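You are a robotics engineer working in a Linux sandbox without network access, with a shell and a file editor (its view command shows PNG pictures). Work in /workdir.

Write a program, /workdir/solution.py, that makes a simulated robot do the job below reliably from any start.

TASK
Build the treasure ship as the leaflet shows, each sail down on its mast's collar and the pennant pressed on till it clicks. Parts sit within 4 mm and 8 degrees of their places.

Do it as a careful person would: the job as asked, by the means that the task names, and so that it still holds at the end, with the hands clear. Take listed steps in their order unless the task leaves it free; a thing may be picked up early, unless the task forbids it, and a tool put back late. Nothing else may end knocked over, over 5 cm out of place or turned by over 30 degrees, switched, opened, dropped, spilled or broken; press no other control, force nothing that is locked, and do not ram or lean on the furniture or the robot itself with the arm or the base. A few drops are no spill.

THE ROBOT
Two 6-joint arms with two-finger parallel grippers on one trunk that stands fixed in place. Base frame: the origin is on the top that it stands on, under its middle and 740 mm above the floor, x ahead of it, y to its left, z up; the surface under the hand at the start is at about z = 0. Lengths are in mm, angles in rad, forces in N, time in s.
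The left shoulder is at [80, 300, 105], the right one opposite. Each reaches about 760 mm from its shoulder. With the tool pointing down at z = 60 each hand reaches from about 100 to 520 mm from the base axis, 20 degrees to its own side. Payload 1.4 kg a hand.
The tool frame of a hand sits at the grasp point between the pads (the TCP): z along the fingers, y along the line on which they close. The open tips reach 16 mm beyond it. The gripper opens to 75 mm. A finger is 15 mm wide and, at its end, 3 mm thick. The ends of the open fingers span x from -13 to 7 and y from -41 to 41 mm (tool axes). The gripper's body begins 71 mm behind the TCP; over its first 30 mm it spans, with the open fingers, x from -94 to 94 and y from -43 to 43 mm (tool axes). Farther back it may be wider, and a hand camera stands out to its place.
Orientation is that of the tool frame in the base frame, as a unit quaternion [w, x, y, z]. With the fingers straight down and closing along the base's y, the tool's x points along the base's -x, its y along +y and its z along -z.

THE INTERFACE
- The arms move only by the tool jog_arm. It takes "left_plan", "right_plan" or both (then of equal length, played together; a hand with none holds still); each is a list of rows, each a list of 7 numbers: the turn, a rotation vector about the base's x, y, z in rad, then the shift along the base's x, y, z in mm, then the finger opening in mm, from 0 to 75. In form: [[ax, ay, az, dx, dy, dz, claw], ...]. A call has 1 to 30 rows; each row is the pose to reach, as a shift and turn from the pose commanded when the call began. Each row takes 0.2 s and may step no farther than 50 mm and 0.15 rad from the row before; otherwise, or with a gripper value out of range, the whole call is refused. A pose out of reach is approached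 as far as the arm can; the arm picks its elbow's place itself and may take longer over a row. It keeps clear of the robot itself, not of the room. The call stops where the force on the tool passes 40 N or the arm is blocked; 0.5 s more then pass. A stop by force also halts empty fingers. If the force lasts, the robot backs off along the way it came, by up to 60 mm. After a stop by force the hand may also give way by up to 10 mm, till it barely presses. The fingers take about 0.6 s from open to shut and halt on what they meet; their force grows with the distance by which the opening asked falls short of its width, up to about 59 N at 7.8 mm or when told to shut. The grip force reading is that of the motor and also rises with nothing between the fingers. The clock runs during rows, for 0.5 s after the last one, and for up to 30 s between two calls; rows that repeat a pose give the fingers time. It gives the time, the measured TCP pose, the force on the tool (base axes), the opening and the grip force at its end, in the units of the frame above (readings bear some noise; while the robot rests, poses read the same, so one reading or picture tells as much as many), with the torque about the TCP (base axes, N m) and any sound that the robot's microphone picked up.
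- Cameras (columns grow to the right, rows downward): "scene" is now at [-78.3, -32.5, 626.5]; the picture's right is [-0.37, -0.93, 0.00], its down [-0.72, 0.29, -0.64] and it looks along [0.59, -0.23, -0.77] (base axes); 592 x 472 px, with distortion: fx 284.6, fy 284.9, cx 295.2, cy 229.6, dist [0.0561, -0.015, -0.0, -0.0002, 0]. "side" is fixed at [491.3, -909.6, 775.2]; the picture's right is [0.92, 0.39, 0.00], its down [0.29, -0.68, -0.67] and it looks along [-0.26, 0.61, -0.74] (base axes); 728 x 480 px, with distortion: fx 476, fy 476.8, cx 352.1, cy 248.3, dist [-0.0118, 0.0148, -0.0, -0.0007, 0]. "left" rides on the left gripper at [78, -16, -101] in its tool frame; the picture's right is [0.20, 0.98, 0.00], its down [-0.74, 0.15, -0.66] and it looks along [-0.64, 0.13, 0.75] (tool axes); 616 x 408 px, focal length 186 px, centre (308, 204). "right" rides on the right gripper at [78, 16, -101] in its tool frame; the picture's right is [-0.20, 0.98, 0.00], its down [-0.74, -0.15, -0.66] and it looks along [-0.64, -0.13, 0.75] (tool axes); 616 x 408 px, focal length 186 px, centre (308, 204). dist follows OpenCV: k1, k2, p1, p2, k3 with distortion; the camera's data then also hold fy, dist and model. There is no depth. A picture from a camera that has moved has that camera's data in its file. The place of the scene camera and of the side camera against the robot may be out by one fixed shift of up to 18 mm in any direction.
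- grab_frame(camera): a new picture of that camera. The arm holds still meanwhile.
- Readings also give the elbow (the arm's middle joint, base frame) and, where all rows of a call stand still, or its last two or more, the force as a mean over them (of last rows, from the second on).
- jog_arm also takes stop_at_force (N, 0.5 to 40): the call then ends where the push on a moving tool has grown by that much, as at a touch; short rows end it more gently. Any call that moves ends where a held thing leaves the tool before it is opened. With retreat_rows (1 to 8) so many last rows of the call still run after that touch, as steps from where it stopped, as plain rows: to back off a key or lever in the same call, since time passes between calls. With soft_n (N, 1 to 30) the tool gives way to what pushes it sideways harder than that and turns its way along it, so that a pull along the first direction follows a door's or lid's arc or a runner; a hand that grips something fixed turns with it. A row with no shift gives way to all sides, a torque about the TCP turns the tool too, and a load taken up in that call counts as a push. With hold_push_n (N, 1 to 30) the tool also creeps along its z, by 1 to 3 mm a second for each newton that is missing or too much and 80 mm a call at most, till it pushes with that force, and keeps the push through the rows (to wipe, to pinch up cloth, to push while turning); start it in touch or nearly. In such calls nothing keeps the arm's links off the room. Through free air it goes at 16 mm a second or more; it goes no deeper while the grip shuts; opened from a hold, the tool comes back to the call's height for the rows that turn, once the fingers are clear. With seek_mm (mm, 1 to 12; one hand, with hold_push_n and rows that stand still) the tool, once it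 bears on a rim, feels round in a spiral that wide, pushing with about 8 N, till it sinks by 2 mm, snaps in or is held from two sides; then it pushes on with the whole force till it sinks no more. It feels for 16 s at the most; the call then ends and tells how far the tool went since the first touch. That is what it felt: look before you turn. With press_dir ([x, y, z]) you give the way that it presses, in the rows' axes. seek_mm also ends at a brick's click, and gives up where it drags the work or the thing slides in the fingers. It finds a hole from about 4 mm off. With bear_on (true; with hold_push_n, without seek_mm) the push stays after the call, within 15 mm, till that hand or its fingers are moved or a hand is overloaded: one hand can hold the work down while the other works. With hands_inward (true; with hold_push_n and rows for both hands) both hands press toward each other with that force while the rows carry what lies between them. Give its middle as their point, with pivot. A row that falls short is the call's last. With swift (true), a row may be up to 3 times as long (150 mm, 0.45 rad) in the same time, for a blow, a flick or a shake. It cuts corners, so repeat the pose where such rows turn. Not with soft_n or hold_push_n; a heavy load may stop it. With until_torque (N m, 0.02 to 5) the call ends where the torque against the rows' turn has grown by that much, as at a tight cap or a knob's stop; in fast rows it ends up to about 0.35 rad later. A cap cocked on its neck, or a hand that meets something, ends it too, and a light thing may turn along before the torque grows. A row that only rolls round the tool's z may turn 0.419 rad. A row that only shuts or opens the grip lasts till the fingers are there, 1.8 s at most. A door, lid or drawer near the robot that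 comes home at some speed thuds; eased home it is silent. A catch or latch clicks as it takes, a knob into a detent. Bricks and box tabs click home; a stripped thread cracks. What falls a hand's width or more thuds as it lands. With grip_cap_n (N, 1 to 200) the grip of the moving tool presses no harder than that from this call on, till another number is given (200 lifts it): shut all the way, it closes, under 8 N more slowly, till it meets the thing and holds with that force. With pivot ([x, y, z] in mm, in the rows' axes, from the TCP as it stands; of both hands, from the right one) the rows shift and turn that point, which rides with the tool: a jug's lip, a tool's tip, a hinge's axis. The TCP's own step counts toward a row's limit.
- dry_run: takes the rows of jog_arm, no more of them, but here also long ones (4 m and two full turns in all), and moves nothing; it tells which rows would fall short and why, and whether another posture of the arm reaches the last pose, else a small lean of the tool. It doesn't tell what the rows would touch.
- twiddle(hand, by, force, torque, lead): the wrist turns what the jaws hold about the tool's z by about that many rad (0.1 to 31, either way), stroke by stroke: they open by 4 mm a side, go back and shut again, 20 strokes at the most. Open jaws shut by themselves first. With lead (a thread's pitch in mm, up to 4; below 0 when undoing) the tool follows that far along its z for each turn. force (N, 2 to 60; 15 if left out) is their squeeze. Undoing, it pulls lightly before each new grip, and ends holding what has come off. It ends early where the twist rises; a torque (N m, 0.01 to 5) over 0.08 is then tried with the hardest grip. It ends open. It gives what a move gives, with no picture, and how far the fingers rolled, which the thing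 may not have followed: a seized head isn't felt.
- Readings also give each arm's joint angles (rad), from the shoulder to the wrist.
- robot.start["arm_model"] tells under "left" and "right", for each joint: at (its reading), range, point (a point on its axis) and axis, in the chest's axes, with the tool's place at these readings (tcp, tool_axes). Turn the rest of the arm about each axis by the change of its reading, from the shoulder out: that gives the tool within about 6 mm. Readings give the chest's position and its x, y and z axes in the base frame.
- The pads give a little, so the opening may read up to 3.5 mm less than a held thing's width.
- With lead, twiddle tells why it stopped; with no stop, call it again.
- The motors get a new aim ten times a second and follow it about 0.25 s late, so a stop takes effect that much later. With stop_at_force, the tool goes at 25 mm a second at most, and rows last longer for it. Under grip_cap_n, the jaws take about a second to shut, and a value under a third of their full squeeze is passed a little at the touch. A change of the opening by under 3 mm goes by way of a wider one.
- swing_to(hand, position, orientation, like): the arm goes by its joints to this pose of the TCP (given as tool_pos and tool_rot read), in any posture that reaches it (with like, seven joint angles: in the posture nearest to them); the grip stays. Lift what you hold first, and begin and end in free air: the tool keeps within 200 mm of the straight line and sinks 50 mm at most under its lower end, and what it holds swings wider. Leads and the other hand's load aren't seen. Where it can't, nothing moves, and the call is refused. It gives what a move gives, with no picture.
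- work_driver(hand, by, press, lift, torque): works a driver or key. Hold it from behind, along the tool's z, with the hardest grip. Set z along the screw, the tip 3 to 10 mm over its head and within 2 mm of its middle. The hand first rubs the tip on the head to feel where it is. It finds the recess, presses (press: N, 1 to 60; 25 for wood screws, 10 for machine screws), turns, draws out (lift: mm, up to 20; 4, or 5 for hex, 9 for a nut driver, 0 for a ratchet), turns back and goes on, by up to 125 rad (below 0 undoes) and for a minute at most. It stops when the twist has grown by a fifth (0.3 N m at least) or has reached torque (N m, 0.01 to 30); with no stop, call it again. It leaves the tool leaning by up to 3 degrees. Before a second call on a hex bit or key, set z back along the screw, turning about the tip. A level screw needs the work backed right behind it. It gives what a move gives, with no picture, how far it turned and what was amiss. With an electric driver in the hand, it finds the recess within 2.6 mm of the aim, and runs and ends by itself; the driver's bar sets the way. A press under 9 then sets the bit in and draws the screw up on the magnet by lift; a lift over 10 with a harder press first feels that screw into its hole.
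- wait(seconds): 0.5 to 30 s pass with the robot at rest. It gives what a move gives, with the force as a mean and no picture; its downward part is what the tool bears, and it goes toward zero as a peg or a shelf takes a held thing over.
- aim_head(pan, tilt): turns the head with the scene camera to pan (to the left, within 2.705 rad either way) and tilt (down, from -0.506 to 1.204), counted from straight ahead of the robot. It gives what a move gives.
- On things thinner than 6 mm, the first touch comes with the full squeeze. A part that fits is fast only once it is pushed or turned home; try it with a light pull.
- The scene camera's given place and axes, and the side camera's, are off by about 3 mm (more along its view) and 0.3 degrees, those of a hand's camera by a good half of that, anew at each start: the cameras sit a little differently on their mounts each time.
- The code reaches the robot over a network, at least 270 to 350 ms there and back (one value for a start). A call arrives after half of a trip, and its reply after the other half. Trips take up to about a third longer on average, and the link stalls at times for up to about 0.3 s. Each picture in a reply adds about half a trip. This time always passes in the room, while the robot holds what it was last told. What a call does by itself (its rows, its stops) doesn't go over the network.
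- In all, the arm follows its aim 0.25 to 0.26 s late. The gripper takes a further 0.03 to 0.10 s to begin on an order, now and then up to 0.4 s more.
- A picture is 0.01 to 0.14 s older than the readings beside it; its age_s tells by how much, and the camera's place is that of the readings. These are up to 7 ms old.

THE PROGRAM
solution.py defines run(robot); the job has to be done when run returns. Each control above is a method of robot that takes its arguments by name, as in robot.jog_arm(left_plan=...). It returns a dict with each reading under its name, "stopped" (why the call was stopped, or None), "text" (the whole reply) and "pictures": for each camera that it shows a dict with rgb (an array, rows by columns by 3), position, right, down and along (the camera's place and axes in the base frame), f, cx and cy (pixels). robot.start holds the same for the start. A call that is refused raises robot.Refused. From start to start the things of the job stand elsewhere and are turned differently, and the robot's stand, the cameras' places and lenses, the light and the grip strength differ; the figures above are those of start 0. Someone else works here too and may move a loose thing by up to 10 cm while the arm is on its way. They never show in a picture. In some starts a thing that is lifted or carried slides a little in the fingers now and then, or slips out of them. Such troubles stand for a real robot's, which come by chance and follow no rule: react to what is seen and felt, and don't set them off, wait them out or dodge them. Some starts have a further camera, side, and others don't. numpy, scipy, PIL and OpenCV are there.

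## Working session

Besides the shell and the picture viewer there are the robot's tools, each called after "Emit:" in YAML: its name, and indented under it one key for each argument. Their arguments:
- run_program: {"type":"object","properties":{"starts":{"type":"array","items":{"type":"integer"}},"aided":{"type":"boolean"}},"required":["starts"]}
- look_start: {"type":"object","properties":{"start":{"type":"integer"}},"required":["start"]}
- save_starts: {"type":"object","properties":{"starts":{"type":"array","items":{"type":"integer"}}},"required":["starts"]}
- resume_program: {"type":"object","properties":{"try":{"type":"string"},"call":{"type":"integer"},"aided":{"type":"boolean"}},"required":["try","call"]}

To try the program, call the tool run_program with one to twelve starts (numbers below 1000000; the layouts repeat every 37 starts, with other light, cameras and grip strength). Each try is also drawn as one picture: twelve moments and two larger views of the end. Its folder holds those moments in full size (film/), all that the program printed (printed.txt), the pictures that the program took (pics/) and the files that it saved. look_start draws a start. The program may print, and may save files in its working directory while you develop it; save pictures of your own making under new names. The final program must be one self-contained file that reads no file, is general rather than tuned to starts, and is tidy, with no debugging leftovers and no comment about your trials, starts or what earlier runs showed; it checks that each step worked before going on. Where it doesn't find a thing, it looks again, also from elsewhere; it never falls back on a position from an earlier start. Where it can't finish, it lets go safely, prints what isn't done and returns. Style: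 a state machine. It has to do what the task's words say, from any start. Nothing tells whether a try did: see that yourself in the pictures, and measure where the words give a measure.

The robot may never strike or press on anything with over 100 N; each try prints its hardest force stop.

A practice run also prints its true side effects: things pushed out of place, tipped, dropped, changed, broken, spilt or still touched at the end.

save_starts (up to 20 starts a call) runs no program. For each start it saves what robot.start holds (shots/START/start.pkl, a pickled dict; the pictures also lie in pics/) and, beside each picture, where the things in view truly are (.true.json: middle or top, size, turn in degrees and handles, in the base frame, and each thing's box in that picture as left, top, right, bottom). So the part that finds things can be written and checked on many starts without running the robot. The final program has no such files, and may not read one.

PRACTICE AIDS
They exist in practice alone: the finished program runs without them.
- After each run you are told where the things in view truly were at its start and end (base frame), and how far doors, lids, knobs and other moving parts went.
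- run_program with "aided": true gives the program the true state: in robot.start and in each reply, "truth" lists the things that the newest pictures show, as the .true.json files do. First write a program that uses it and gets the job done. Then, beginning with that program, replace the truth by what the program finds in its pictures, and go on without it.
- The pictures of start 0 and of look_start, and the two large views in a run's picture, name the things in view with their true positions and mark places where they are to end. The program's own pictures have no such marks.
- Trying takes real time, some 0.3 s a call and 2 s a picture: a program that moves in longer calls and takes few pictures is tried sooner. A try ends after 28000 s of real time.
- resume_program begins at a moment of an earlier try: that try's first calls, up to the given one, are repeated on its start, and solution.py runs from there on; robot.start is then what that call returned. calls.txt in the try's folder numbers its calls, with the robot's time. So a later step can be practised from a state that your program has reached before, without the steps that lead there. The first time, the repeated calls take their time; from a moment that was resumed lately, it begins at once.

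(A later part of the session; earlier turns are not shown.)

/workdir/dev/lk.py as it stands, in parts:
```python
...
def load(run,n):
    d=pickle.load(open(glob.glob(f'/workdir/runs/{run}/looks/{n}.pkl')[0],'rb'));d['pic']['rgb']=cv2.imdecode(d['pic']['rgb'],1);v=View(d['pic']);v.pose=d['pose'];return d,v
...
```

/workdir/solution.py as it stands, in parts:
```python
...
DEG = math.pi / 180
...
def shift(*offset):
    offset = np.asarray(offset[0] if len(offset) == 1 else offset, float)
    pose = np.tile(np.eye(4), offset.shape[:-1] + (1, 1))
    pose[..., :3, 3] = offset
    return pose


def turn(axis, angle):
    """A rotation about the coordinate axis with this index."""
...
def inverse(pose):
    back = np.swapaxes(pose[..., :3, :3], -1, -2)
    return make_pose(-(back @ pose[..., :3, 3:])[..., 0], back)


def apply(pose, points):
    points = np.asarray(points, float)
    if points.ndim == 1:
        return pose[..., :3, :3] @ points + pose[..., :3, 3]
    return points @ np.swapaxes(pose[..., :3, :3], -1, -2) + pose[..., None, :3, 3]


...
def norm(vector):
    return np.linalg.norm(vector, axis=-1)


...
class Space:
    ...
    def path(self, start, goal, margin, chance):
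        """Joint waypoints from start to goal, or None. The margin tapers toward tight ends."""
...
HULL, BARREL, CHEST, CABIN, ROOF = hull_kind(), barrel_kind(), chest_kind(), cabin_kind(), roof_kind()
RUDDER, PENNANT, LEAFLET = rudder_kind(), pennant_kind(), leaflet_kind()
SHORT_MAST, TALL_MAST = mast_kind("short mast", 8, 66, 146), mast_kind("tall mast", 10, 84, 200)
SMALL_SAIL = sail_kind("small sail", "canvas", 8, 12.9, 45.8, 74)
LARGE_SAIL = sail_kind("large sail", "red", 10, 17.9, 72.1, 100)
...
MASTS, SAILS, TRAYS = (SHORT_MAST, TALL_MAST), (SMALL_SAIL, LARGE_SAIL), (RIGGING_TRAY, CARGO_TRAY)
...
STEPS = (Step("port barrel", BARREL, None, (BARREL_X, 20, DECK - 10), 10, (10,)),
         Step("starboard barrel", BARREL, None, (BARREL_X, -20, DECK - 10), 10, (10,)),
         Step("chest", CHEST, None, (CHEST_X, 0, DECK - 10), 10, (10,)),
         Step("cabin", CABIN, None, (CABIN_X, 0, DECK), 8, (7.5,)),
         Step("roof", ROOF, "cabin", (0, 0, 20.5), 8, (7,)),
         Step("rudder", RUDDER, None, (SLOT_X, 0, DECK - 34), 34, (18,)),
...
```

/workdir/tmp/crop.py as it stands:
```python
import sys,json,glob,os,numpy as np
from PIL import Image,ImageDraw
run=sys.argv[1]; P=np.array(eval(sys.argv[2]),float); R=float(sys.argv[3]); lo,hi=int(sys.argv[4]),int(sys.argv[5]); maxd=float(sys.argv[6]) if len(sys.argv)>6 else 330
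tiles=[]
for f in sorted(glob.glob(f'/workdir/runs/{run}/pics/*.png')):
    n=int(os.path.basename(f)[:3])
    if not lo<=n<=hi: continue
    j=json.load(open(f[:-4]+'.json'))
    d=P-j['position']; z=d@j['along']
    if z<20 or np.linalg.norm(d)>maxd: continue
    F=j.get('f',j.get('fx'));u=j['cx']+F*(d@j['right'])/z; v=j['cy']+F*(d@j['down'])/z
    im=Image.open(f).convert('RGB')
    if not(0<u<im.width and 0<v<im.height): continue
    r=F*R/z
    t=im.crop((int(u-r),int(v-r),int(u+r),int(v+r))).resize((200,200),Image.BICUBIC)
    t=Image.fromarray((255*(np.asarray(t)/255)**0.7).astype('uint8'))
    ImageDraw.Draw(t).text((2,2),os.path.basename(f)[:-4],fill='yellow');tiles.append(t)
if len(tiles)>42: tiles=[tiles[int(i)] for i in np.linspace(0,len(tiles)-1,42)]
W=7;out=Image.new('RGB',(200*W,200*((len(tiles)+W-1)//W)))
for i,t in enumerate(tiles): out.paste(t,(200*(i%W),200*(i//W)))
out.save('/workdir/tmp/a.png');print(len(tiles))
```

```bash
cd /workdir && cat > tmp/v42.py <<'E'
import sys; sys.path.insert(0,'/workdir')
from solution import *
# hull, mast, sail, tall, large, mast, sail, cabin, roof, chest, barrel, barrel, rudder, pennant : x y z yaw
D={384:"323 6 29 -84;334 -86 89 0;312 131 118 -82;326 -11 116 0;324 18 149 -84;313 113 89 0;332 -68 119 -81;316 75 54 95;316 75 74 -85;322 20 45 -84;309 -50 45 0;349 -46 45 0;308 147 34 -84;325 6 219 -87",
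385:"236 57 29 170;341 37 89 0;358 32 119 170;217 60 116 0;245 53 149 170;144 73 89 0;160 68 119 169;304 45 54 -9;304 45 74 171;249 55 45 -10;186 86 45 0;179 47 45 0;375 32 34 170;232 55 219 165",
386:"299 -116 29 158;213 -81 89 0;414 -164 119 160;282 -109 116 0;308 -121 149 159;398 -156 89 0;229 -89 119 158;363 -141 54 -21;363 -141 74 -21;312 -121 45 158;257 -77 45 0;242 -114 45 0;430 -169 34 158;296 -115 219 158",
387:"246 -78 29 119;201 3 89 0;209 -13 119 120;237 -63 116 0;248 -88 149 118;297 -172 89 0;303 -188 119 119;279 -138 54 -61;279 -138 74 -61;253 -90 45 -62;202 -40 45 0;238 -21 45 0;314 -202 34 119;243 -77 219 119",
388:"319 -105 29 152;237 -63 89 0;252 -72 119 155;303 -96 116 0;327 -111 149 153;414 -155 89 0;430 -164 119 156;381 -137 54 152;380 -137 74 152;332 -111 45 -27;262 -97 45 0;281 -62 45 0;445 -170 34 152;316 -104 219 152",
389:"361 -84 29 -100;380 22 89 0;350 -158 119 -97;358 -102 116 0;364 -75 149 -99;346 -175 89 0;384 39 118 -98;372 -16 54 80;372 -16 74 80;364 -70 45 -100;371 -141 45 0;332 -134 45 0;385 55 34 -100;361 -88 219 -100",
390:"285 -19 29 18;183 -51 89 0;166 -55 118 19;302 -13 116 0;274 -19 149 15;373 10 89 0;356 6 119 19;220 -40 54 -161;219 -40 74 -161;272 -23 45 -162;343 -21 45 0;330 17 45 0;151 -63 34 18;286 -17 219 18",
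391:"354 19 29 -85;346 126 89 0;347 143 118 -86;356 2 116 0;354 30 149 -84;363 -74 89 0;365 -56 119 -87;348 87 54 95;348 87 74 -85;353 32 45 95;379 -33 45 0;339 -37 45 0;342 160 34 -85;355 18 219 -85",
392:"255 -64 29 173;361 -78 89 0;180 -57 119 175;237 -62 116 0;265 -66 149 174;163 -53 89 0;378 -82 119 172;323 -72 54 -7;324 -72 74 -7;268 -65 45 174;203 -37 45 0;199 -77 45 0;395 -81 34 173;253 -66 219 171",
393:"332 -117 29 -148;424 -60 89 0;269 -159 119 -146;318 -127 116 0;343 -113 149 -146;254 -167 89 0;439 -52 118 -147;391 -81 54 -148;391 -81 74 -148;344 -110 45 32;297 -163 45 0;276 -129 45 0;452 -42 34 -148;333 -119 219 -147",
394:"293 -152 29 145;217 -100 89 0;231 -111 119 146;278 -142 116 0;300 -161 149 143;380 -215 89 0;394 -226 119 148;350 -192 54 -36;349 -192 74 144;305 -160 45 145;260 -105 45 0;238 -138 45 0;409 -234 34 145;291 -152 219 144",
395:"355 -94 29 48;417 -25 89 0;404 -37 119 47;367 -80 116 0;347 -100 149 47;283 -173 89 0;270 -185 119 47;309 -145 54 -132;309 -145 74 -132;346 -105 45 -132;407 -68 45 0;377 -41 45 0;260 -199 34 48;356 -90 219 46"}
K=[SHORT_MAST,SMALL_SAIL,TALL_MAST,LARGE_SAIL,SHORT_MAST,SMALL_SAIL,CABIN,ROOF,CHEST,BARREL,BARREL,RUDDER,PENNANT]
by={s.name:s for s in STEPS}
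def seat(s): return np.array(s.seat,float)+(seat(by[s.bearer]) if s.bearer else 0)
for n,t in D.items():
    A=np.array([r.split() for r in t.split(';')],float);H=shift(A[0,:3])@turn(2,A[0,3]*DEG)@shift(-HULL.shape.middle)
    H[2,3]=0;out=[]
    for k,a in zip(K,A[1:]):
        p=apply(inverse(H),a[:3]);e=min((p-seat(s)-k.shape.middle for s in STEPS if s.kind is k),key=norm)
        y=0 if k in MASTS or k is BARREL else (a[3]-A[0,3]+90)%180-90 if k in(CABIN,ROOF,CHEST) else (a[3]-A[0,3]+180)%360-180
        out.append((norm(e),abs(y),k.name))
    w=max(out);v=max(out,key=lambda o:o[1]);print(n,'worst mm %.1f %s'%(w[0],w[2]),'| worst deg %.0f %s'%(v[1],v[2]),'| pennant %.1f mm %.0f deg'%out[-1][:2])
E
python tmp/v42.py; rm -rf __pycache__; cmp solution.py runs/042_start385/solution.py && echo same; tail -45 runs/042_start385/calls.txt | tr '\n' ' '; ls runs/042_start385/pics | grep png | tail -30 | tr '\n' ' '
```

```text
384 worst mm 6.9 pennant | worst deg 3 small sail | pennant 6.9 mm 3 deg
385 worst mm 4.2 pennant | worst deg 5 pennant | pennant 4.2 mm 5 deg
386 worst mm 3.7 pennant | worst deg 2 small sail | pennant 3.7 mm 0 deg
387 worst mm 5.0 pennant | worst deg 1 small sail | pennant 5.0 mm 0 deg
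388 worst mm 3.8 pennant | worst deg 4 small sail | pennant 3.8 mm 0 deg
389 worst mm 3.0 pennant | worst deg 3 small sail | pennant 3.0 mm 0 deg
390 worst mm 5.5 pennant | worst deg 3 large sail | pennant 5.5 mm 0 deg
391 worst mm 5.9 pennant | worst deg 2 small sail | pennant 5.9 mm 0 deg
392 worst mm 5.6 pennant | worst deg 2 small sail | pennant 5.6 mm 2 deg
393 worst mm 7.0 pennant | worst deg 2 small sail | pennant 7.0 mm 1 deg
394 worst mm 5.4 pennant | worst deg 3 small sail | pennant 5.4 mm 1 deg
395 worst mm 3.8 pennant | worst deg 2 pennant | pennant 3.8 mm 2 deg
same
547 1293.3 s grab_frame 548 1296.4 s jog_arm 549 1299.0 s jog_arm 550 1301.6 s jog_arm 551 1303.2 s jog_arm 552 1305.5 s jog_arm 553 1305.8 s grab_frame 554 1308.4 s jog_arm 555 1311.2 s jog_arm 556 1311.5 s grab_frame 557 1315.2 s jog_arm 558 1315.5 s grab_frame 559 1319.1 s jog_arm 560 1319.4 s grab_frame 561 1321.4 s jog_arm 562 1321.7 s grab_frame 563 1323.2 s jog_arm 564 1323.4 s grab_frame 565 1325.3 s jog_arm 566 1327.7 s jog_arm 567 1327.9 s grab_frame 568 1331.0 s jog_arm 569 1331.3 s grab_frame 570 1336.6 s jog_arm 571 1341.0 s jog_arm 572 1341.3 s grab_frame 573 1342.3 s grab_frame 574 1347.0 s jog_arm 575 1350.4 s jog_arm 576 1350.7 s grab_frame 577 1354.5 s jog_arm 578 1354.7 s grab_frame 579 1360.1 s jog_arm 580 1364.5 s jog_arm 581 1364.8 s grab_frame 582 1365.8 s grab_frame 583 1370.5 s jog_arm 584 1374.0 s jog_arm 585 1374.2 s grab_frame 586 1378.1 s jog_arm 587 1378.4 s grab_frame 588 1383.9 s jog_arm 589 1388.3 s jog_arm 590 1388.6 s grab_frame 591 1394.1 s jog_arm 574_right.png 576_right.png 578_right.png 580_right.png 583_right.png 585_right.png 587_right.png 589_right.png 590_left.png 593_right.png 595_right.png 597_right.png 599_right.png 605_right.png 608_right.png 610_right.png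 612_right.png 614_right.png 616_right.png 620_right.png 622_right.png 625_left.png 626_left.png 629_right.png 631_right.png 634_left.png 635_left.png 638_right.png 640_right.png 643_left.png 
```

View /workdir/runs/042_start385/film.png

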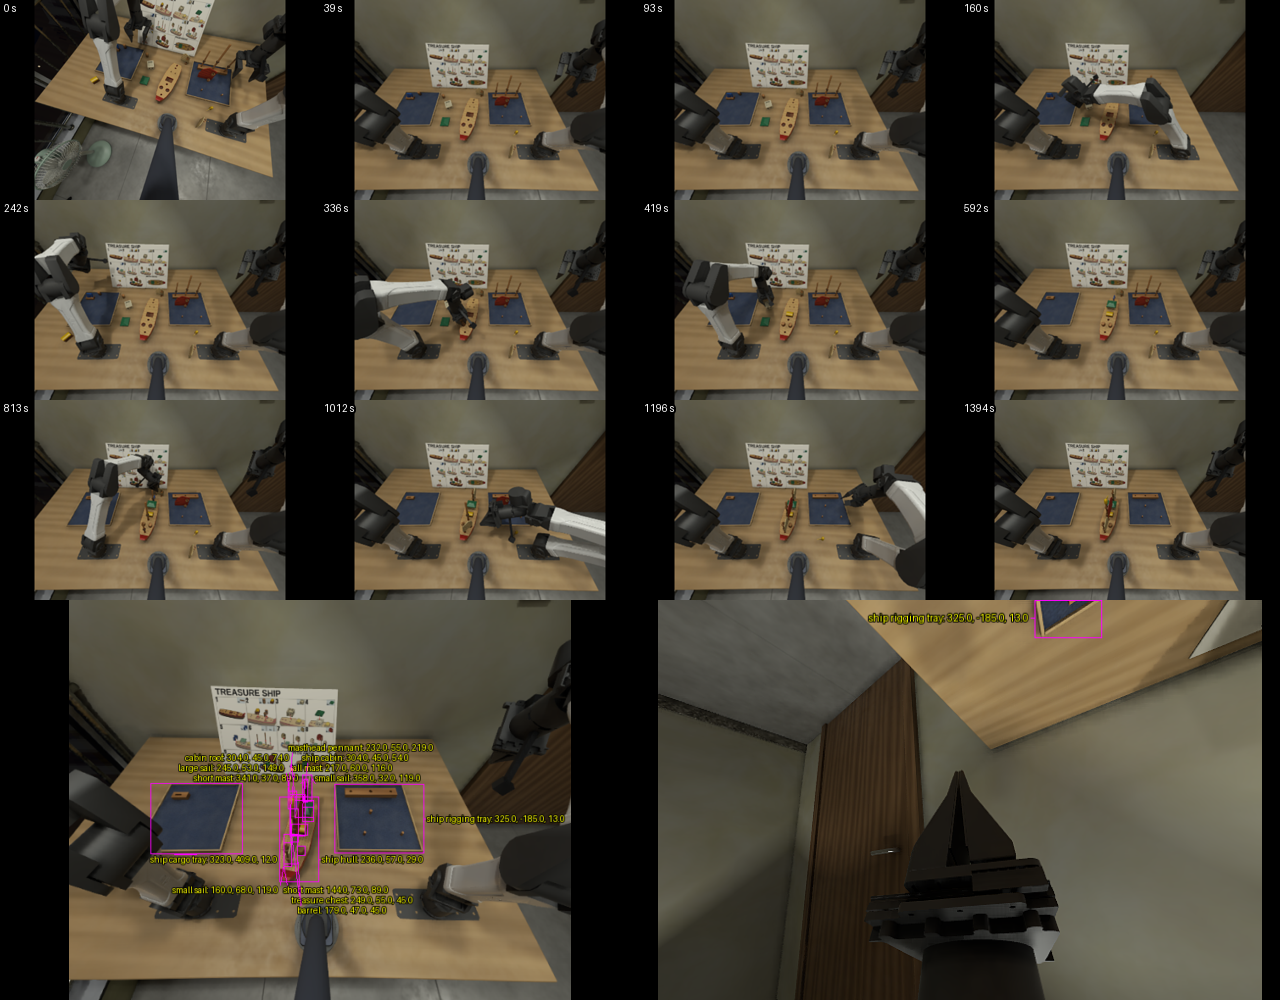

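```bash
cd /workdir && cat >> tmp/v42.py <<'E'
print('pennant low/high/middle',PENNANT.shape.low,PENNANT.shape.high,PENNANT.shape.middle,'seat',seat(by['pennant']), 'mast seat',by['tall mast'].seat,TALL_MAST.shape.middle)
np.set_printoptions(precision=1,suppress=True)
for n,t in D.items():
    A=np.array([r.split() for r in t.split(';')],float);H=shift(A[0,:3])@turn(2,A[0,3]*DEG)@shift(-HULL.shape.middle);H[2,3]=0
    E=[min((apply(inverse(H),a[:3])-seat(s)-k.shape.middle for s in STEPS if s.kind is k),key=norm) for k,a in zip(K,A[1:])]
    print(n,'mast',E[2],'large',E[3],'pennant',E[-1],'worst other %.1f'%max(norm(e) for e in E[:-1]))
E
python tmp/v42.py | tail -13; rm -rf __pycache__; grep -n "def pennant_kind" -A12 src/45_parts.py | cut -c1-190; grep -n -i "pennant" dev/*.py | cut -c1-200 | head
```

```text
pennant low/high/middle [-34.    -7.95   0.  ] [ 7.95  7.95 26.1 ] [-13.025   0.     13.05 ] seat [ 20.25   0.   205.5 ] mast seat (20.25, 0, 16.0) [ 0.    0.   99.85]
384 mast [-2.7  1.2  0.2] large [-4.6  1.  -1. ] pennant [-6.6  2.   0.4] worst other 4.8
385 mast [-0.6  0.3  0.2] large [-2.3  1.2 -1. ] pennant [-3.3  2.7  0.4] worst other 2.9
386 mast [-1.5 -0.1  0.2] large [-3.  0. -1.] pennant [-3.7  0.2  0.4] worst other 3.2
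387 mast [-2.4  0.6  0.2] large [-2.5  1.9 -1. ] pennant [-4.5  2.1  0.4] worst other 3.3
388 mast [-1.5 -0.4  0.2] large [-2.7  0.3 -1. ] pennant [-3.7  0.5  0.4] worst other 3.3
389 mast [-1.6  0.2  0.2] large [-2.2  0.2 -1. ] pennant [-2.9  0.7  0.4] worst other 2.8
390 mast [-1.9  0.5  0.2] large [-3.2  2.2 -1. ] pennant [-5.3  1.6  0.4] worst other 4.0
391 mast [-2.8  0.5  0.2] large [-3.7 -0.3 -1. ] pennant [-5.8  0.9  0.4] worst other 3.9
392 mast [-1.8  0.2  0.2] large [-2.9 -0.5 -1. ] pennant [-5.1  2.2  0.4] worst other 3.1
393 mast [-2.7  1.1  0.2] large [-4.2  1.2 -1. ] pennant [-6.6  2.2  0.4] worst other 4.5
394 mast [-1.9  0.4  0.2] large [-3.7  2.1 -1. ] pennant [-5.2  1.1  0.4] worst other 4.4
395 mast [-1.4  0.5  0.2] large [-2.6  0.7 -1. ] pennant [-3.2  1.9  0.4] worst other 2.9
122:def pennant_kind():
123-    cap = stack([(circle(15.9), 0), (circle(15.9), 21.9), (circle(10), 26.1)], "yellow", 0.55)
124-    flag = plate([(-7, 9.2), (-7, 23.8), (-34, 17.1)], -1, 1, "yellow")
125-    pinches = [Pinch((0, 0, z), turn(2, a * DEG)[:3, 1], 16, abs(a) / 90 + cost)
126-               for a in range(-45, 46, 15) for z, cost in ((15, 0), (18.5, 2))]
127-    pinches += [Pinch((0, 0, 4), X, 16, 2), Pinch((-13, 0, 17), X, 42, 4)]
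128-    return Kind("pennant", Shape([cap, flag], pitch=1.0), 1, pinches, [(-23, 0, 17)])
129-
130-
131-def tray_kind(name, fittings):
132-    rims = [prism(rectangle(250, 5, 0, y), 0, 13.6, "deck") for y in (-127.5, 127.5)]
133-    rims += [prism(rectangle(5, 259.8, x), 0.1, 13.5, "deck") for x in (-122.4, 122.4)]
134-    fittings = [prism(outline, TRAY_FLOOR, top, "wood", 0.5) for outline, top in fittings]
dev/hooks.py:21:_TN={'hull':('ship hull',0,0,29),'short mast':('short mast',0,0,73),'tall mast':('tall mast',0,0,100),'small sail':('small sail',-16.5,1.2,37),'large sail':('large sail',-27.1,.95,50),
dev/lay.py:3:KN={'ship hull':(HULL,0,0),'short mast':(SHORT_MAST,0,0),'tall mast':(TALL_MAST,0,0),'small sail':(SMALL_SAIL,16.5,-1.2),'large sail':(LARGE_SAIL,27.1,-.95),'ship cabin':(CABIN,0,0),'cabi
dev/pm.py:29:def pennant(p):
dev/pm.py:61:'masthead pennant':(pennant,dict(H=26,X0=-21,d=15.7,xc=13,z1=21.7,d2=10,bev=.5,f0=9,f1=23.7,ft=16.7,th=2)),
dev/pm.py:71:MOD['masthead pennant'][1].update(th=2.5,f0=9,f1=23,X0=-21)
```

```bash
cd /workdir && python tmp/crop.py 042_start385 "(232,55,215)" 45 599 645 && python - <<'E'
import glob,json
for f in sorted(glob.glob('/workdir/shots/*/pics/*scene.true.json'))[:40]:
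    j=json.load(open(f))
    for t in (j if isinstance(j,list) else j.get('things',j.get('truth',[]))):
        if 'pennant' in json.dumps(t): print({k:v for k,v in t.items() if k!='box'});break
    else: continue
    break
E
```

```text
13
{'name': 'masthead pennant', 'centre': [526.0, -571.0, 13.0], 'size': [42.0, 16.0, 26.0], 'yaw': -121.0, 'tilt': 0, 'foot_top_z': [0.0, 26.0]}
```

View /workdir/tmp/a.png

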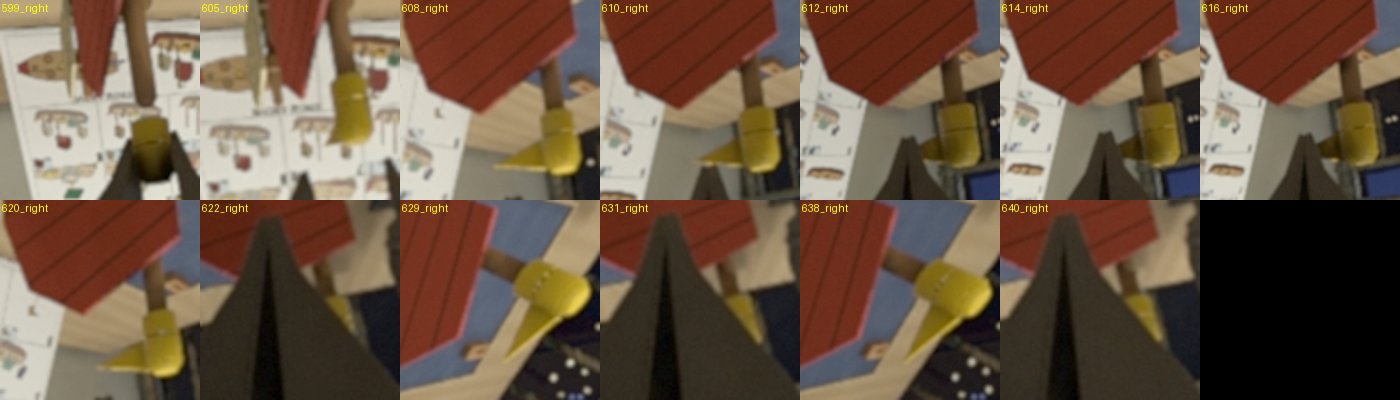

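```bash
cd /workdir && cat >> tmp/v42.py <<'E'
M=[]
for n,t in D.items():
    A=np.array([r.split() for r in t.split(';')],float);H=shift(A[0,:3])@turn(2,A[0,3]*DEG)@shift(-HULL.shape.middle);H[2,3]=0
    M.append({min((s for s in STEPS if s.kind is k),key=lambda s:norm(apply(inverse(H),a[:3])-seat(s)-k.shape.middle)).name:apply(inverse(H),a[:3]) for k,a in zip(K,A[1:])})
print('HULL middle',HULL.shape.middle)
for s in STEPS: e=np.array([m[s.name]-seat(s)-s.kind.shape.middle for m in M]);print(s.name,s.seat,s.kind.shape.middle,e.mean(0),e.std(0))
E
python tmp/v42.py | tail -14; rm -rf __pycache__; sed -n 15,75p dev/hooks.py | cut -c1-210; for r in 036_start272 037_start272 037_start180 038_start272 039_start272 032_start11 034_start161; do echo $r $(stat -c %y runs/$r/solution.py | cut -c12-19) $(ls -tr runs/$r/pics/*.png | head -1 | xargs stat -c %y | cut -c12-19) $(stat -c %y runs/$r/printed.txt | cut -c12-19) $(head -1 runs/$r/log.txt | cut -c1-30) $(tail -1 runs/$r/calls.txt); done
```

```text
HULL middle [ 0.4  0.  29.1]
port barrel (54.25, 20, 30.0) [ 0.   0.  14.8] [ 0.2 -0.1  0.2] [0.4 0.4 0. ]
starboard barrel (54.25, -20, 30.0) [ 0.   0.  14.8] [ 0.3 -0.1  0.2] [0.4 0.5 0. ]
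chest (-13.8, 0, 30.0) [ 0.   0.  14.1] [ 0.4 -0.1  0.9] [0.5 0.4 0. ]
cabin (-68.75, 0, 40.0) [ 0.   0.  13.2] [ 0.2 -0.1  0.8] [0.5 0.5 0. ]
roof (0, 0, 20.5) [ 0.  0. 13.] [ 0.2 -0.   0.5] [0.3 0.5 0. ]
rudder (-127.85, 0, 6.0) [-13.5   0.   27.8] [ 0.3 -0.   0.2] [0.3 0.6 0. ]
aft mast (-105.8, 0, 16.0) [ 0.   0.  72.8] [-1.1  0.8  0.2] [0.4 0.6 0. ]
tall mast (20.25, 0, 16.0) [ 0.   0.  99.8] [-1.9  0.4  0.2] [0.6 0.4 0. ]
fore mast (94.25, 0, 16.0) [ 0.   0.  72.8] [-1.2  0.6  0.2] [0.4 0.5 0. ]
aft sail (0, 0, 66) [-16.4   1.2  37. ] [-2.1  1.1 -0.4] [0.6 1.1 0.5]
fore sail (0, 0, 66) [-16.4   1.2  37. ] [-2.3  0.8  0. ] [0.6 0.9 0. ]
large sail (0, 0, 84) [-27.1   1.2  50. ] [-3.1  0.8 -1. ] [0.7 0.9 0. ]
pennant (0, 0, 189.5) [-13.    0.   13.1] [-4.7  1.5  0.4] [1.3 0.8 0. ]
            if 'left_tool_pos' in r: DEV['last']=r
            if n=='grab_frame': DEV['truth']=r.get('truth',[]);DEV['picture']=r['pictures'][k['camera']]
            for t in r['text'].split('\n'):
                if t and t!='taken' and not t.startswith(('left_','right_','time_s','chest','head pan','stops so far')) and t!='done' and 'allow a turn' not in t: note('TEXT',t[:200])
            return r
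        return f
_TN={'hull':('ship hull',0,0,29),'short mast':('short mast',0,0,73),'tall mast':('tall mast',0,0,100),'small sail':('small sail',-16.5,1.2,37),'large sail':('large sail',-27.1,.95,50),'cabin':('ship cabin',0,0,
def truth_of(th):
    nm,*c=_TN[th.kind.name];c=apply(th.pose,c);L=[t for t in DEV['truth'] if t['name']==nm]
    if not L: return ''
    t=min(L,key=lambda t:norm(t['centre']-c));per=360/th.kind.folds
    return 'e%.1f,%.1f,%.1f y%.0f t%.0f/%.0f z%.0f'%(*(c-t['centre']),(heading(th.pose)/DEG-t['yaw']+per/2)%per-per/2 if per>20 else 0,lean(th.pose)/DEG,t['tilt'],t['foot_top_z'][0])
def dev_look(rig,arm,view,found):
    things,found=list(found),list(found.values())
    note('look',arm.side[0] if arm else 's',*['| %s %.2f%s %s'%(t.kind.name,q,{1.:'*',6.:'**'}.get(DEV['share'].pop(t,0),''),truth_of(t) if 'tray' not in t.kind.name else '') for t,q in zip(things,found) if q==
    if arm: view.pose=arm.camera.pose
    import os;os.makedirs('looks',exist_ok=True)
    _pickle.dump(dict(pic={**DEV['picture'],'rgb':cv2.imencode('.png',DEV['picture']['rgb'])[1]},truth=DEV['truth'],pose=view.pose,tool=arm and arm.tool.pose,width=arm and arm.width,all=[(t.kind.name,t.pose) fo
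def dev_suspect(tag,s,score):
    th=Thing(s.kind);th.local=s.pose
    if s.odds>0 and score!=0:
        with open('suspects.txt','a') as f: print(DEV['n'],tag,s.kind.name,'|%.2f %.2f|'%(s.odds,score or 0),th.middle.round(),truth_of(th),file=f)
def dev_move(m):
    t=[m.source@m.grasp,m.target@m.grasp]
    note('===== move',m.thing.kind.name,m.arm.side,'w',m.width,'at',m.grasp[:3,3],m.grasp[:3,2],'pitch',[round(180-lean(a)/DEG) for a in t],'from',m.source[:3,3].round(),'LAST' if m.last else 'to',m.target[:3,3
def _consts():
    ks=[k for k in list(globals().values()) if isinstance(k,Kind)]
    return {**{'k'+k.name:k for k in ks},**{'s'+k.name:k.shape for k in ks},**{'p'+s.name:s for s in STEPS},**{'g'+n:v for n,v in list(globals().items()) if isinstance(v,type) and v.__module__==Kind.__module__}
def dev_save(job,state):
    import os;os.makedirs('states',exist_ok=True);ids={id(v):k for k,v in _consts().items()}
    class P(_pickle.Pickler):
        def persistent_id(s,o): return 'robot' if isinstance(o,Spy) else ids.get(id(o))
    with open('states/%d.pkl'%DEV['n'],'wb') as f: P(f).dump((job,state.__name__))
def dev_load(path,robot=None):
    c={**_consts(),'robot':robot}
    class U(_pickle.Unpickler):
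        def persistent_load(s,k): return c[k]
        def find_class(s,m,n):
            if n=='Move':
                class M(Move):
                    def __new__(k,*a): return Move(*a[-7:])
                return M
            return super().find_class(m,n)
    return U(open(path,'rb')).load()
Setback.__reduce__=lambda s:(Setback.__new__,(type(s),),s.__dict__)
def dev_resume(robot,path):
    import os
    job,state=dev_load(path,Spy(robot));DEV['n']=int(os.path.basename(path)[:-4]);job.survey=getattr(job,state);job.run()
def dev_end(job):
    for n,t in job.fitted.items(): note('END',n,dd(t.local,shift([s for s in STEPS if s.name==n][0].seat)))
    print(DEV['n'],round(_time.time()-DEV['t0']),round(_time.process_time()),__import__("resource").getrusage(0).ru_maxrss//1000)

_run=run
def run(robot):
    try: _run(robot)
    except AssertionError as e: print('cut off:',e)
036_start272 08:28:30 00:00:00 08:37:05 0/0 STATE survey None 167 476.9 s jog_arm
037_start272 08:41:41 00:00:00 08:50:13 0/0 STATE survey None 141 430.0 s grab_frame
037_start180 08:41:41 00:00:00 08:49:55 0/0 STATE survey None 137 418.0 s grab_frame
038_start272 08:51:10 00:00:00 09:10:59 140/0 STATE check starboard ba 405 1070.5 s grab_frame
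039_start272 09:12:38 00:00:00 09:17:47 140/0 STATE check starboard ba 227 655.4 s grab_frame
032_start11 07:06:16 00:00:00 07:06:16 125 51.6 s dry_run
034_start161 07:22:35 00:00:00 07:34:48 0/0 STATE survey None 202 615.5 s grab_framehead: cannot open 'runs/032_start11/log.txt' for reading: No such file or directory
```

```bash
cd /workdir && cat src/60_grasps.py; sed -n 50,223p src/80_plans.py; sed -n 103,121p src/45_parts.py; sed -n 150,186p src/45_parts.py
```

```text
# --------------------------------------------------------------------------
# Grasps, and what it costs to use them at a pose.
# --------------------------------------------------------------------------

STAND_OFF, LIFT, HOVER = 50.0, 35.0, 16.0
PLAY_TO_TAKE, PLAY_TO_LEAVE = 9.0, 5.0
PAD_SPOTS = ((-3.2, 3, 0.2), (-1.5, 10, 0.6), (3.8, 13.2, 3), (-5, 13.2, 3))  # x and z on the pad, and the cost of holding there
Grasps = namedtuple("Grasps", "poses widths costs")


@functools.lru_cache(maxsize=None)
def grasps_of(kind):
    """Tool poses in the part's frame: from all round each pinch, wherever the fingers meet nothing else of it."""
    found = []
    points = np.vstack([kind.shape.points, kind.shape.skin])
    for pinch, sign, (pad_x, pad_z, cost) in itertools.product(kind.pinches, (1, -1), PAD_SPOTS):
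        closing = sign * np.asarray(pinch.axis)
        from_above = make_pose(pinch.point, np.transpose([np.cross(closing, -Z), closing, -Z]))
        poses = from_above @ turn(1, np.arange(24) * 15 * DEG) @ shift(-pad_x, 0, -pad_z)
        x, y, z = np.moveaxis(apply(inverse(poses), points), -1, 0)
        in_finger = (np.abs(y) > pinch.width / 2 + 0.5) & (z < 17) & (x < FINGER_EDGE + 2) & (x > finger_section(z)[0] - 2)
        too_deep = (z < -44) | ((z < 24 - STAND_OFF) & (np.abs(x) < 14))
        found += [(pose, pinch.width, pinch.cost + cost) for pose in poses[~(in_finger | too_deep).any(1)]]
    return Grasps(*(np.array(column) for column in zip(*found)))


def opening_for(width, play):
    return min(WIDE_OPEN, width + 2 * play)


def closing_hand(side, width, play):
    """The balls of the open hand, and of its fingers' ends on their way to a part."""
    hands = [hand_balls(side, opening) for opening in np.linspace(opening_for(width, play), width, int(play / 5) + 2)]
    return np.vstack(hands[:1] + [hand[hand[:, 2] > 0] for hand in hands[1:]])


def clearance_costs(space, joints):
    """The cost of passing through stages of joint angles, one column to a candidate, so near to things."""
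    costs = np.full(joints.shape[1], np.inf)
    slim = np.flatnonzero(space.hand[:, 3] < 5)
    for first in range(0, len(costs), 150):
        batch = first + np.flatnonzero(space.gap(joints[0, first:first + 150]) > -0.5)
        if len(batch):
            gaps = space.gaps(joints[:, batch]).min(0)
            tips, body = gaps[:, slim].min(1), np.delete(gaps, slim, axis=1).min(1)
            costs[batch] = np.where((tips > -0.5) & (body > 2.5), 4 / np.maximum(tips + 1, 0.5) + 16 / np.maximum(body, 1), np.inf)
    return costs


def grasp_costs(arm, grasps, poses, obstacles, rise, play, watched, surcharge=0.0):
    """For each grasp of a part that may have any of some poses: its least cost, and the index of that pose.

    The hand has to get there along its fingers and to rise from there; the camera should see the watched point.
    """
    side, tools = arm.side, poses @ grasps.poses[:, None]
    joints, room = arm.solve(tools)
    lowest = (tools[..., 2, :3] @ hand_balls(side, 20)[-21:, :3].T).min(-1) + tools[..., 2, 3]
    costs = 0.25 / np.maximum(room, 0.1) + 1.5 * (1 + tools[..., 2, 2]) + 0.4 * joints[..., 4] ** 2 + grasps.costs[:, None] + surcharge
    costs[(room < 0.1) | (tools[..., 2, 2] > 0.3) | (lowest < 15)] = np.inf
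    for width in np.unique(grasps.widths):
        tried = np.isfinite(costs) & (grasps.widths == width)[:, None]
        if not tried.any():
            continue
        at = tools[tried]
        stages = np.array([at, at @ shift(0, 0, -STAND_OFF / 2), at @ shift(0, 0, -STAND_OFF)]
                          + [shift(0, 0, height) @ at for height in np.linspace(0, rise, int(rise / 36) + 2)[1:]])
        joints, room = arm.solve(stages)
        smooth = (room.min(0) > 0.1) & (np.abs(joints - joints[0]).max((0, 2)) < 0.9)
        extra, hand = np.full(len(at), np.inf), closing_hand(side, width, play)
        extra[smooth] = clearance_costs(Space(arm, hand, obstacles), joints[:, smooth])
        cameras = stages[-1] @ camera_mount(side)
        local = apply(inverse(cameras), watched)
        sight_lines = np.insert(np.linspace(cameras[:, :3, 3], watched, 9)[1:-1], 3, 0, axis=-1)
        extra += np.clip(6 * (np.abs(local[:, 1]) / np.maximum(local[:, 2], 1) - 0.9), 0, 3)
        extra += (np.maximum(14 - ball_gaps(carried(stages, hand), GUARDED_BALLS).min((0, 2)), 0) / 5) ** 2
        costs[tried] += extra + 1.5 * (shape_gaps(sight_lines, obstacles).min(0) < 2)
    return costs.min(1), costs.argmin(1)


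class Planner:
    """Finds the cheapest chain of moves that brings one part to its seat, or, if more is to be built first, to a place to wait."""

    PER_MOVE, GOOD_ENOUGH, AWKWARD, CRAMPED = 3.0, 14.0, 7.5, 12.0
    TWISTS, OFF_CENTRE = np.array([10, -10, 18, -18]) * DEG, 18.0

    def __init__(self, rig, thing, step, seat, shunned, built_first=()):
        self.rig, self.thing, self.grasps, self.shunned = rig, thing, grasps_of(thing.kind), shunned
        self.arms, self.built_first, self.layovers = list(rig.arms.values()), list(built_first), []
        self.starts = [self.start(thing.pose, 0.0, LIFT if thing.parent is World else step.clear + HOVER)]
        swings = swings_of(rig, thing, seat)
        seats = (seat @ turn(2, swings)[:, None] @ thing.kind.symmetries).reshape(-1, 4, 4)
        self.end = self.station(seats, step.clear + HOVER, PLAY_TO_LEAVE, apply(seat, step.entries[0] * Z), 0.8 * np.abs(swings))

    def station(self, poses, rise, play, watched, surcharge, later=True, aside=0.0):
        grasps = self.grasps._replace(poses=self.grasps.poses @ shift(0, aside, 0))
        obstacles = self.rig.obstacles(self.thing) + self.built_first * later
        costs, picks = zip(*(grasp_costs(arm, grasps, poses, obstacles, rise, play + abs(aside), watched, surcharge) for arm in self.arms))
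        return Station(play + abs(aside), poses[np.array(picks)] @ grasps.poses @ inverse(self.grasps.poses), np.array(costs), set())

    def layover(self, pose, risk):
        return self.station(pose @ self.thing.kind.symmetries, LIFT, PLAY_TO_TAKE, apply(pose, self.thing.shape.middle), risk)

    def start(self, pose, risk, rise=LIFT, aside=0.0):
        poses = pose @ self.thing.kind.symmetries
        tools = poses @ self.grasps.poses[:, None]
        surcharge = risk + reluctance(tools, self.shunned)
        if aside:
            leverage = (tools @ shift(0, 0, 16))[..., 2, 3] - apply(pose, self.thing.shape.corners)[:, 2].min()
            surcharge += np.where((leverage < 15) & (self.grasps.widths[:, None] < 25), 0.3 * leverage, np.inf)
        return self.station(poses, rise, PLAY_TO_TAKE, self.thing.middle, surcharge, False, aside)

    def awkward_starts(self):
        """A part that is hard to get at may be taken askew or off centre: the fingers turn or draw it as they shut."""
        thing = self.thing
        askew = shift(thing.middle) @ turn(2, self.TWISTS) @ shift(-thing.middle) @ thing.pose
        return [self.start(pose, 3 + 5 * abs(twist) + abs(aside) / 9, aside=aside)
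                for pose, twist in [(thing.pose, 0), *zip(askew, self.TWISTS)]
                for aside in (0, self.OFF_CENTRE, -self.OFF_CENTRE) if twist or aside]

    def cheapest(self):
        """The cost of the cheapest chain over the stations known so far, and both ends of each move, with its hand and grasp."""
        stations, first = [self.end] + self.layovers + self.starts, 1 + len(self.layovers)
        costs = np.array([station.costs.ravel() for station in stations])
        between = np.array([(costs[:, usable] + row[usable]).min(1, initial=np.inf) for row, usable in zip(costs, np.isfinite(costs))])
        between[first:] = np.inf
        if self.built_first:
            between[0, first:] = np.inf
        totals, onward = dijkstra(between + self.PER_MOVE, indices=0, return_predecessors=True)
        here, ends = first + totals[first:].argmin(), []
        while onward[here] >= 0:
            index = np.unravel_index((costs[here] + costs[onward[here]]).argmin(), self.end.costs.shape)
            here, ends = onward[here], ends + [(stations[here], index), (stations[onward[here]], index)]
        return totals[first:].min(), ends

    def is_agreed(self, station, index):
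        """Whether the robot would let a hand hold the part so, at the cost reckoned with; if not, its like lose favour too."""
        if index in station.agreed:
            return True
        station.agreed.add(index)
        hand, grasp = index
        opening = opening_for(self.grasps.widths[grasp], station.play)
        leeway = self.rig.leeway(self.arms[hand], station.poses[index] @ self.grasps.poses[grasp], opening)
        if leeway != 1:
            station.costs[hand] += 0.2
            station.costs[index] += np.inf if leeway is None else self.CRAMPED * (1 - leeway)
        return leeway == 1

    def best(self):
        """The first move of the best chain, or None. More stations are worked out only where they may pay."""
        detours = [(False, self.GOOD_ENOUGH), (True, 3 * self.GOOD_ENOUGH)]
        while True:
            cost, ends = self.cheapest()
            to_take = min(station.costs.min() for station in self.starts)
            if len(self.starts) == 1 and to_take > self.AWKWARD and self.thing.parent is World:
                self.starts += self.awkward_starts()
            elif detours and cost > detours[0][1] and np.isfinite(to_take):
                self.layovers += [self.layover(*layover) for layover in layovers(self.rig, self.thing, detours.pop(0)[0])]
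            elif not ends:
                return None
            elif all(self.is_agreed(*end) for end in ends):
                (source, (hand, grasp)), (target, _) = ends[:2]
                note("chain", cost, len(ends) // 2)  # dev
                return Move(self.arms[hand], self.thing, self.grasps.poses[grasp], self.grasps.widths[grasp],
                            source.poses[hand, grasp], target.poses[hand, grasp], target is self.end)


def plan_move(rig, things, step, seat, shunned):
    """The next move toward a step, with whichever of these parts lies across the seat, or else is handiest."""
    things = [thing for thing in things if norm(thing.middle - seat[:3, 3]) < 30] or things
    planners = sorted((Planner(rig, thing, step, seat, shunned) for thing in things), key=lambda planner: planner.cheapest()[0])
    move = next(filter(None, (planner.best() for planner in planners)), None)
    if move is None:
        raise Lost(f"no way to bring the {step.name} to its place", things[0], 3)
    return move


def seat_of(step, hull):
    bearers = [other for other in STEPS if other.name == step.bearer]
    return (seat_of(bearers[0], hull) if bearers else hull.pose) @ shift(step.seat)


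def plan_early_move(rig, thing, step, hull, shunned):
    """A move that brings a part out of a place where the ship would be in the way by the time of its step; else None."""
    earlier = STEPS[:STEPS.index(step)]
    built = [(other.kind.shape, seat_of(other, hull)) for other in earlier]
    obstacles = built + rig.obstacles(thing, *(part for part in rig.things if any(part.kind is other.kind for other in earlier)))
    poses = thing.pose @ thing.kind.symmetries
    costs = [grasp_costs(arm, grasps_of(thing.kind), poses, obstacles, LIFT, PLAY_TO_TAKE, thing.middle)[0] for arm in rig.arms.values()]
    return Planner(rig, thing, step, seat_of(step, hull), shunned, built).best() if np.isfinite(costs).sum() <= 2 else None


def place_to_leave(rig, arm, source, shunned):
    """Where an arm can lay down what it holds, as it holds it: at a free spot, or else where it came from."""
    thing = arm.held
    choices, grasps = [(16.0, source)], Grasps(inverse(thing.local)[None], np.array([arm.width]), np.zeros(1))
    for pose, risk in layovers(rig, thing, lying=False) + layovers(rig, thing, lying=True):
        poses = pose @ thing.kind.symmetries
        costs, picks = grasp_costs(arm, grasps, shift(0, 0, 3) @ poses, rig.obstacles(thing), LIFT, PLAY_TO_LEAVE, pose[:3, 3])
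        choices.append((costs[0] + risk + 16 * (lean(pose) > lean(source) + 0.3), poses[picks[0]]))
    return min(choices, key=lambda choice: choice[0] + sum(20 * (norm((choice[1] - pose)[:2, 3]) < 30) for pose in shunned))[1]


# A push round a mast: the arm, the tool's axes, the point of the sail that the fingertips keep to, and how far it goes.
Stroke = namedtuple("Stroke", "cost arm axes point angle")
RUN_UP, STROKE_STEP = 20 * DEG, 5 * DEG


def stroke_tools(pose, axes, point, angles):
    return shift(apply(pose @ turn(2, angles), point)) @ axes @ shift(0, 0, -11)


def strokes(rig, thing, pose, angle):
    """The ways in which shut fingers can swing a sail or the pennant by this angle or some of it, each with its cost."""
    way, run_up = np.sign(angle), round(RUN_UP / STROKE_STEP)
    angles = way * STROKE_STEP * np.arange(-run_up, abs(angle) / STROKE_STEP + 2)[:, None]
    swung = inverse(pose @ turn(2, np.where(angles * way > 0, angles, 0)))
    azimuth, pitch, roll = np.mgrid[0:360:30, 10:80:20, -90:91:30].reshape(3, -1) * DEG
    axes = tool_pose(np.zeros(3), azimuth, pitch) @ turn(2, roll)
    for (rank, vane), aside, arm in itertools.product(enumerate(thing.kind.vanes), (5.0, 8.0), rig.arms.values()):
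        point = vane + way * aside * Y
        space = Space(arm, hand_balls(arm.side, 0), rig.obstacles(thing))
        usable = axes[arm.solve(stroke_tools(pose, axes, point, angles[:run_up + 2]))[1].min(0) > 0.12]
        for chosen in usable:
            tools = stroke_tools(pose, chosen, point, angles) @ shift(np.outer((0, -0.5, -1), STAND_OFF * Z))
            balls = carried(swung @ tools, space.hand)
            own = thing.shape.distance(balls[..., :3].reshape(-1, 3)).reshape(balls.shape[:-1]) - balls[..., 3]
            if own[0].min() < 5:
                continue
            joints, room = arm.solve(tools)
            gaps = np.where((room > 0.12) & (own.min(-1) > -2.5), space.gap(joints), -1).min(1)
            count = np.cumprod(gaps > 4).sum()
            if count > run_up + 1:
                covered = min(abs(angle), abs(angles[count - 1, 0]))
                cost = 3 * (abs(angle) - covered) + (count < len(angles)) + 15 / gaps[:count].min() + 0.2 / room[:count].min()
                yield Stroke(cost + 0.6 * rank, arm, chosen, point, way * covered)


def plan_stroke(rig, thing, shunned):
    choices = strokes(rig, thing, thing.pose, -heading(thing.local))
    return min(choices, key=lambda stroke: stroke.cost + reluctance(stroke.axes, shunned), default=None)


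def swings_of(rig, thing, seat):
    """By how much a part may be turned as it goes in, since it can be swung round afterwards."""
    swings = [0.0]
    for step in (20 * DEG, -20 * DEG) if thing.kind in SAILS else ():
        for swing in step * np.arange(1, 7):
            if all(stroke.angle != -step for stroke in strokes(rig, thing, seat @ turn(2, swing), -step)):
                break
            swings.append(swing)
    return np.array(swings)
def sail_kind(name, paint, mast, fore, aft, height):
    outline = np.array([(fore / aft, 0), (fore / aft, 0.8), (-0.45, 1), (-0.85, 0.8), (-1, 0.42), (-0.94, 0)]) * (aft, height)
    ring, back, upper = mast + 8, mast / 2 + 6.45, 0.62 * height
    solids, marks = [plate(outline, back - 2.85, back, paint, 0.4)], []
    for z in (0, upper):
        solids.append(prism(circle(ring), z, z + 9.8, "wood", 0.3))
        marks.append(loop(level(circle(mast + 0.7), z + 9.8), Z, BORDER, "any"))
    for i, (length, rise) in enumerate(((0.91, 0.055), (0.94, 0.117), (0.91, 0.187), (0.84, 0.264), (0.63, 0.349))):
        seam = np.array([(0, 0), (-length * (fore + aft), length * rise * height)]) + (fore - 1, (0.131 + 0.137 * i) * height)
        marks += [Mark(upright(seam, back - 2.85), -Y, DARK_LINE, paint), Mark(upright(seam, back), Y, DARK_LINE, paint)]
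    pinches = [Pinch((-u * aft, back - 1.45, v * height), Y, 3, 0) for u, v in ((0.5, 0.82), (0.72, 0.68), (0.78, 0.42), (0.5, 0.55))]
    pinches += [Pinch((0, (back - ring / 2) / 2, upper + 5), Y, back + ring / 2, 0.5), Pinch((0, 0, 5), X, ring, 5)]
    pinches += [Pinch((0, 0, upper + 5), turn(2, a * DEG)[:3, 0], ring, 2.5 + abs(a) / 10) for a in (0, -15, 15)]
    if fore + aft < WIDE_OPEN - 10:
        pinches.append(Pinch(((fore - aft) / 2, back - 1.45, 0.42 * height), X, fore + aft, 9))
    vanes = [(-u * aft, back - 1.45, v * height) for u, v in ((0.68, 0.68), (0.85, 0.45), (0.5, 0.88))]
    return Kind(name, Shape(solids, marks), 1, pinches, vanes)


        solids += [stack(rings[:2], "any"), stack(rings[1:], "any")]
    shape = Shape(solids, pitch=2.5)
    shape.lengths *= (shape.points[:, 2] > -38) & ((np.abs(shape.directions[:, 2]) > 0.1) | (shape.points[:, 2] > 14))
    shape.kinds[:] = OUTLINE
    return shape


HULL, BARREL, CHEST, CABIN, ROOF = hull_kind(), barrel_kind(), chest_kind(), cabin_kind(), roof_kind()
RUDDER, PENNANT, LEAFLET = rudder_kind(), pennant_kind(), leaflet_kind()
SHORT_MAST, TALL_MAST = mast_kind("short mast", 8, 66, 146), mast_kind("tall mast", 10, 84, 200)
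SMALL_SAIL = sail_kind("small sail", "canvas", 8, 12.9, 45.8, 74)
LARGE_SAIL = sail_kind("large sail", "red", 10, 17.9, 72.1, 100)
PEGS, RACK_HOLES = ((-10, 5), (-40, -75), (75, -75)), ((-70, 85), (0, 85), (70, 85))
RIGGING_TRAY = tray_kind("rigging tray", [(rectangle(180, 30, 0, 85), 25.8)] + [(circle(7, x, y, 10), 23) for x, y in PEGS])
CARGO_TRAY = tray_kind("cargo tray", [(rectangle(50, 22, -65, 70), 23.5)])
BARE_TRAY = tray_kind("tray", [])
MASTS, SAILS, TRAYS = (SHORT_MAST, TALL_MAST), (SMALL_SAIL, LARGE_SAIL), (RIGGING_TRAY, CARGO_TRAY)
LANDMARKS = (HULL, *TRAYS)
BARREL_LID = level(np.vstack([circle(diameter, corners=2 * diameter) for diameter in (4, 8, 12)]), BARREL.shape.high[2])
TIPPED_IN_WELL = turn(2, np.arange(0, 360, 30) * DEG) @ shift(4.5, 0, 18.5) @ turn(1, 75 * DEG) @ shift(-BARREL.shape.middle)

# A step of the leaflet: the part, the step whose part bears it (None: the hull), its seat on that, the height
# over the seat from which it goes straight down, and the heights at which it enters a hole or goes over a mast.
Step = namedtuple("Step", "name kind bearer seat clear entries")
STEPS = (Step("port barrel", BARREL, None, (BARREL_X, 20, DECK - 10), 10, (10,)),
         Step("starboard barrel", BARREL, None, (BARREL_X, -20, DECK - 10), 10, (10,)),
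         Step("chest", CHEST, None, (CHEST_X, 0, DECK - 10), 10, (10,)),
         Step("cabin", CABIN, None, (CABIN_X, 0, DECK), 8, (7.5,)),
         Step("roof", ROOF, "cabin", (0, 0, 20.5), 8, (7,)),
         Step("rudder", RUDDER, None, (SLOT_X, 0, DECK - 34), 34, (18,)),
         Step("aft mast", SHORT_MAST, None, (MIZZEN_X, 0, DECK - 24), 24, (24,)),
         Step("tall mast", TALL_MAST, None, (MAIN_X, 0, DECK - 24), 24, (24,)),
         Step("fore mast", SHORT_MAST, None, (FORE_X, 0, DECK - 24), 24, (24,)),
         Step("aft sail", SMALL_SAIL, "aft mast", (0, 0, 66), 80, (80, 34)),
         Step("fore sail", SMALL_SAIL, "fore mast", (0, 0, 66), 80, (80, 34)),
         Step("large sail", LARGE_SAIL, "tall mast", (0, 0, 84), 116, (116, 54)),
         Step("pennant", PENNANT, "tall mast", (0, 0, 189.5), 10.5, (10.5,)))
```

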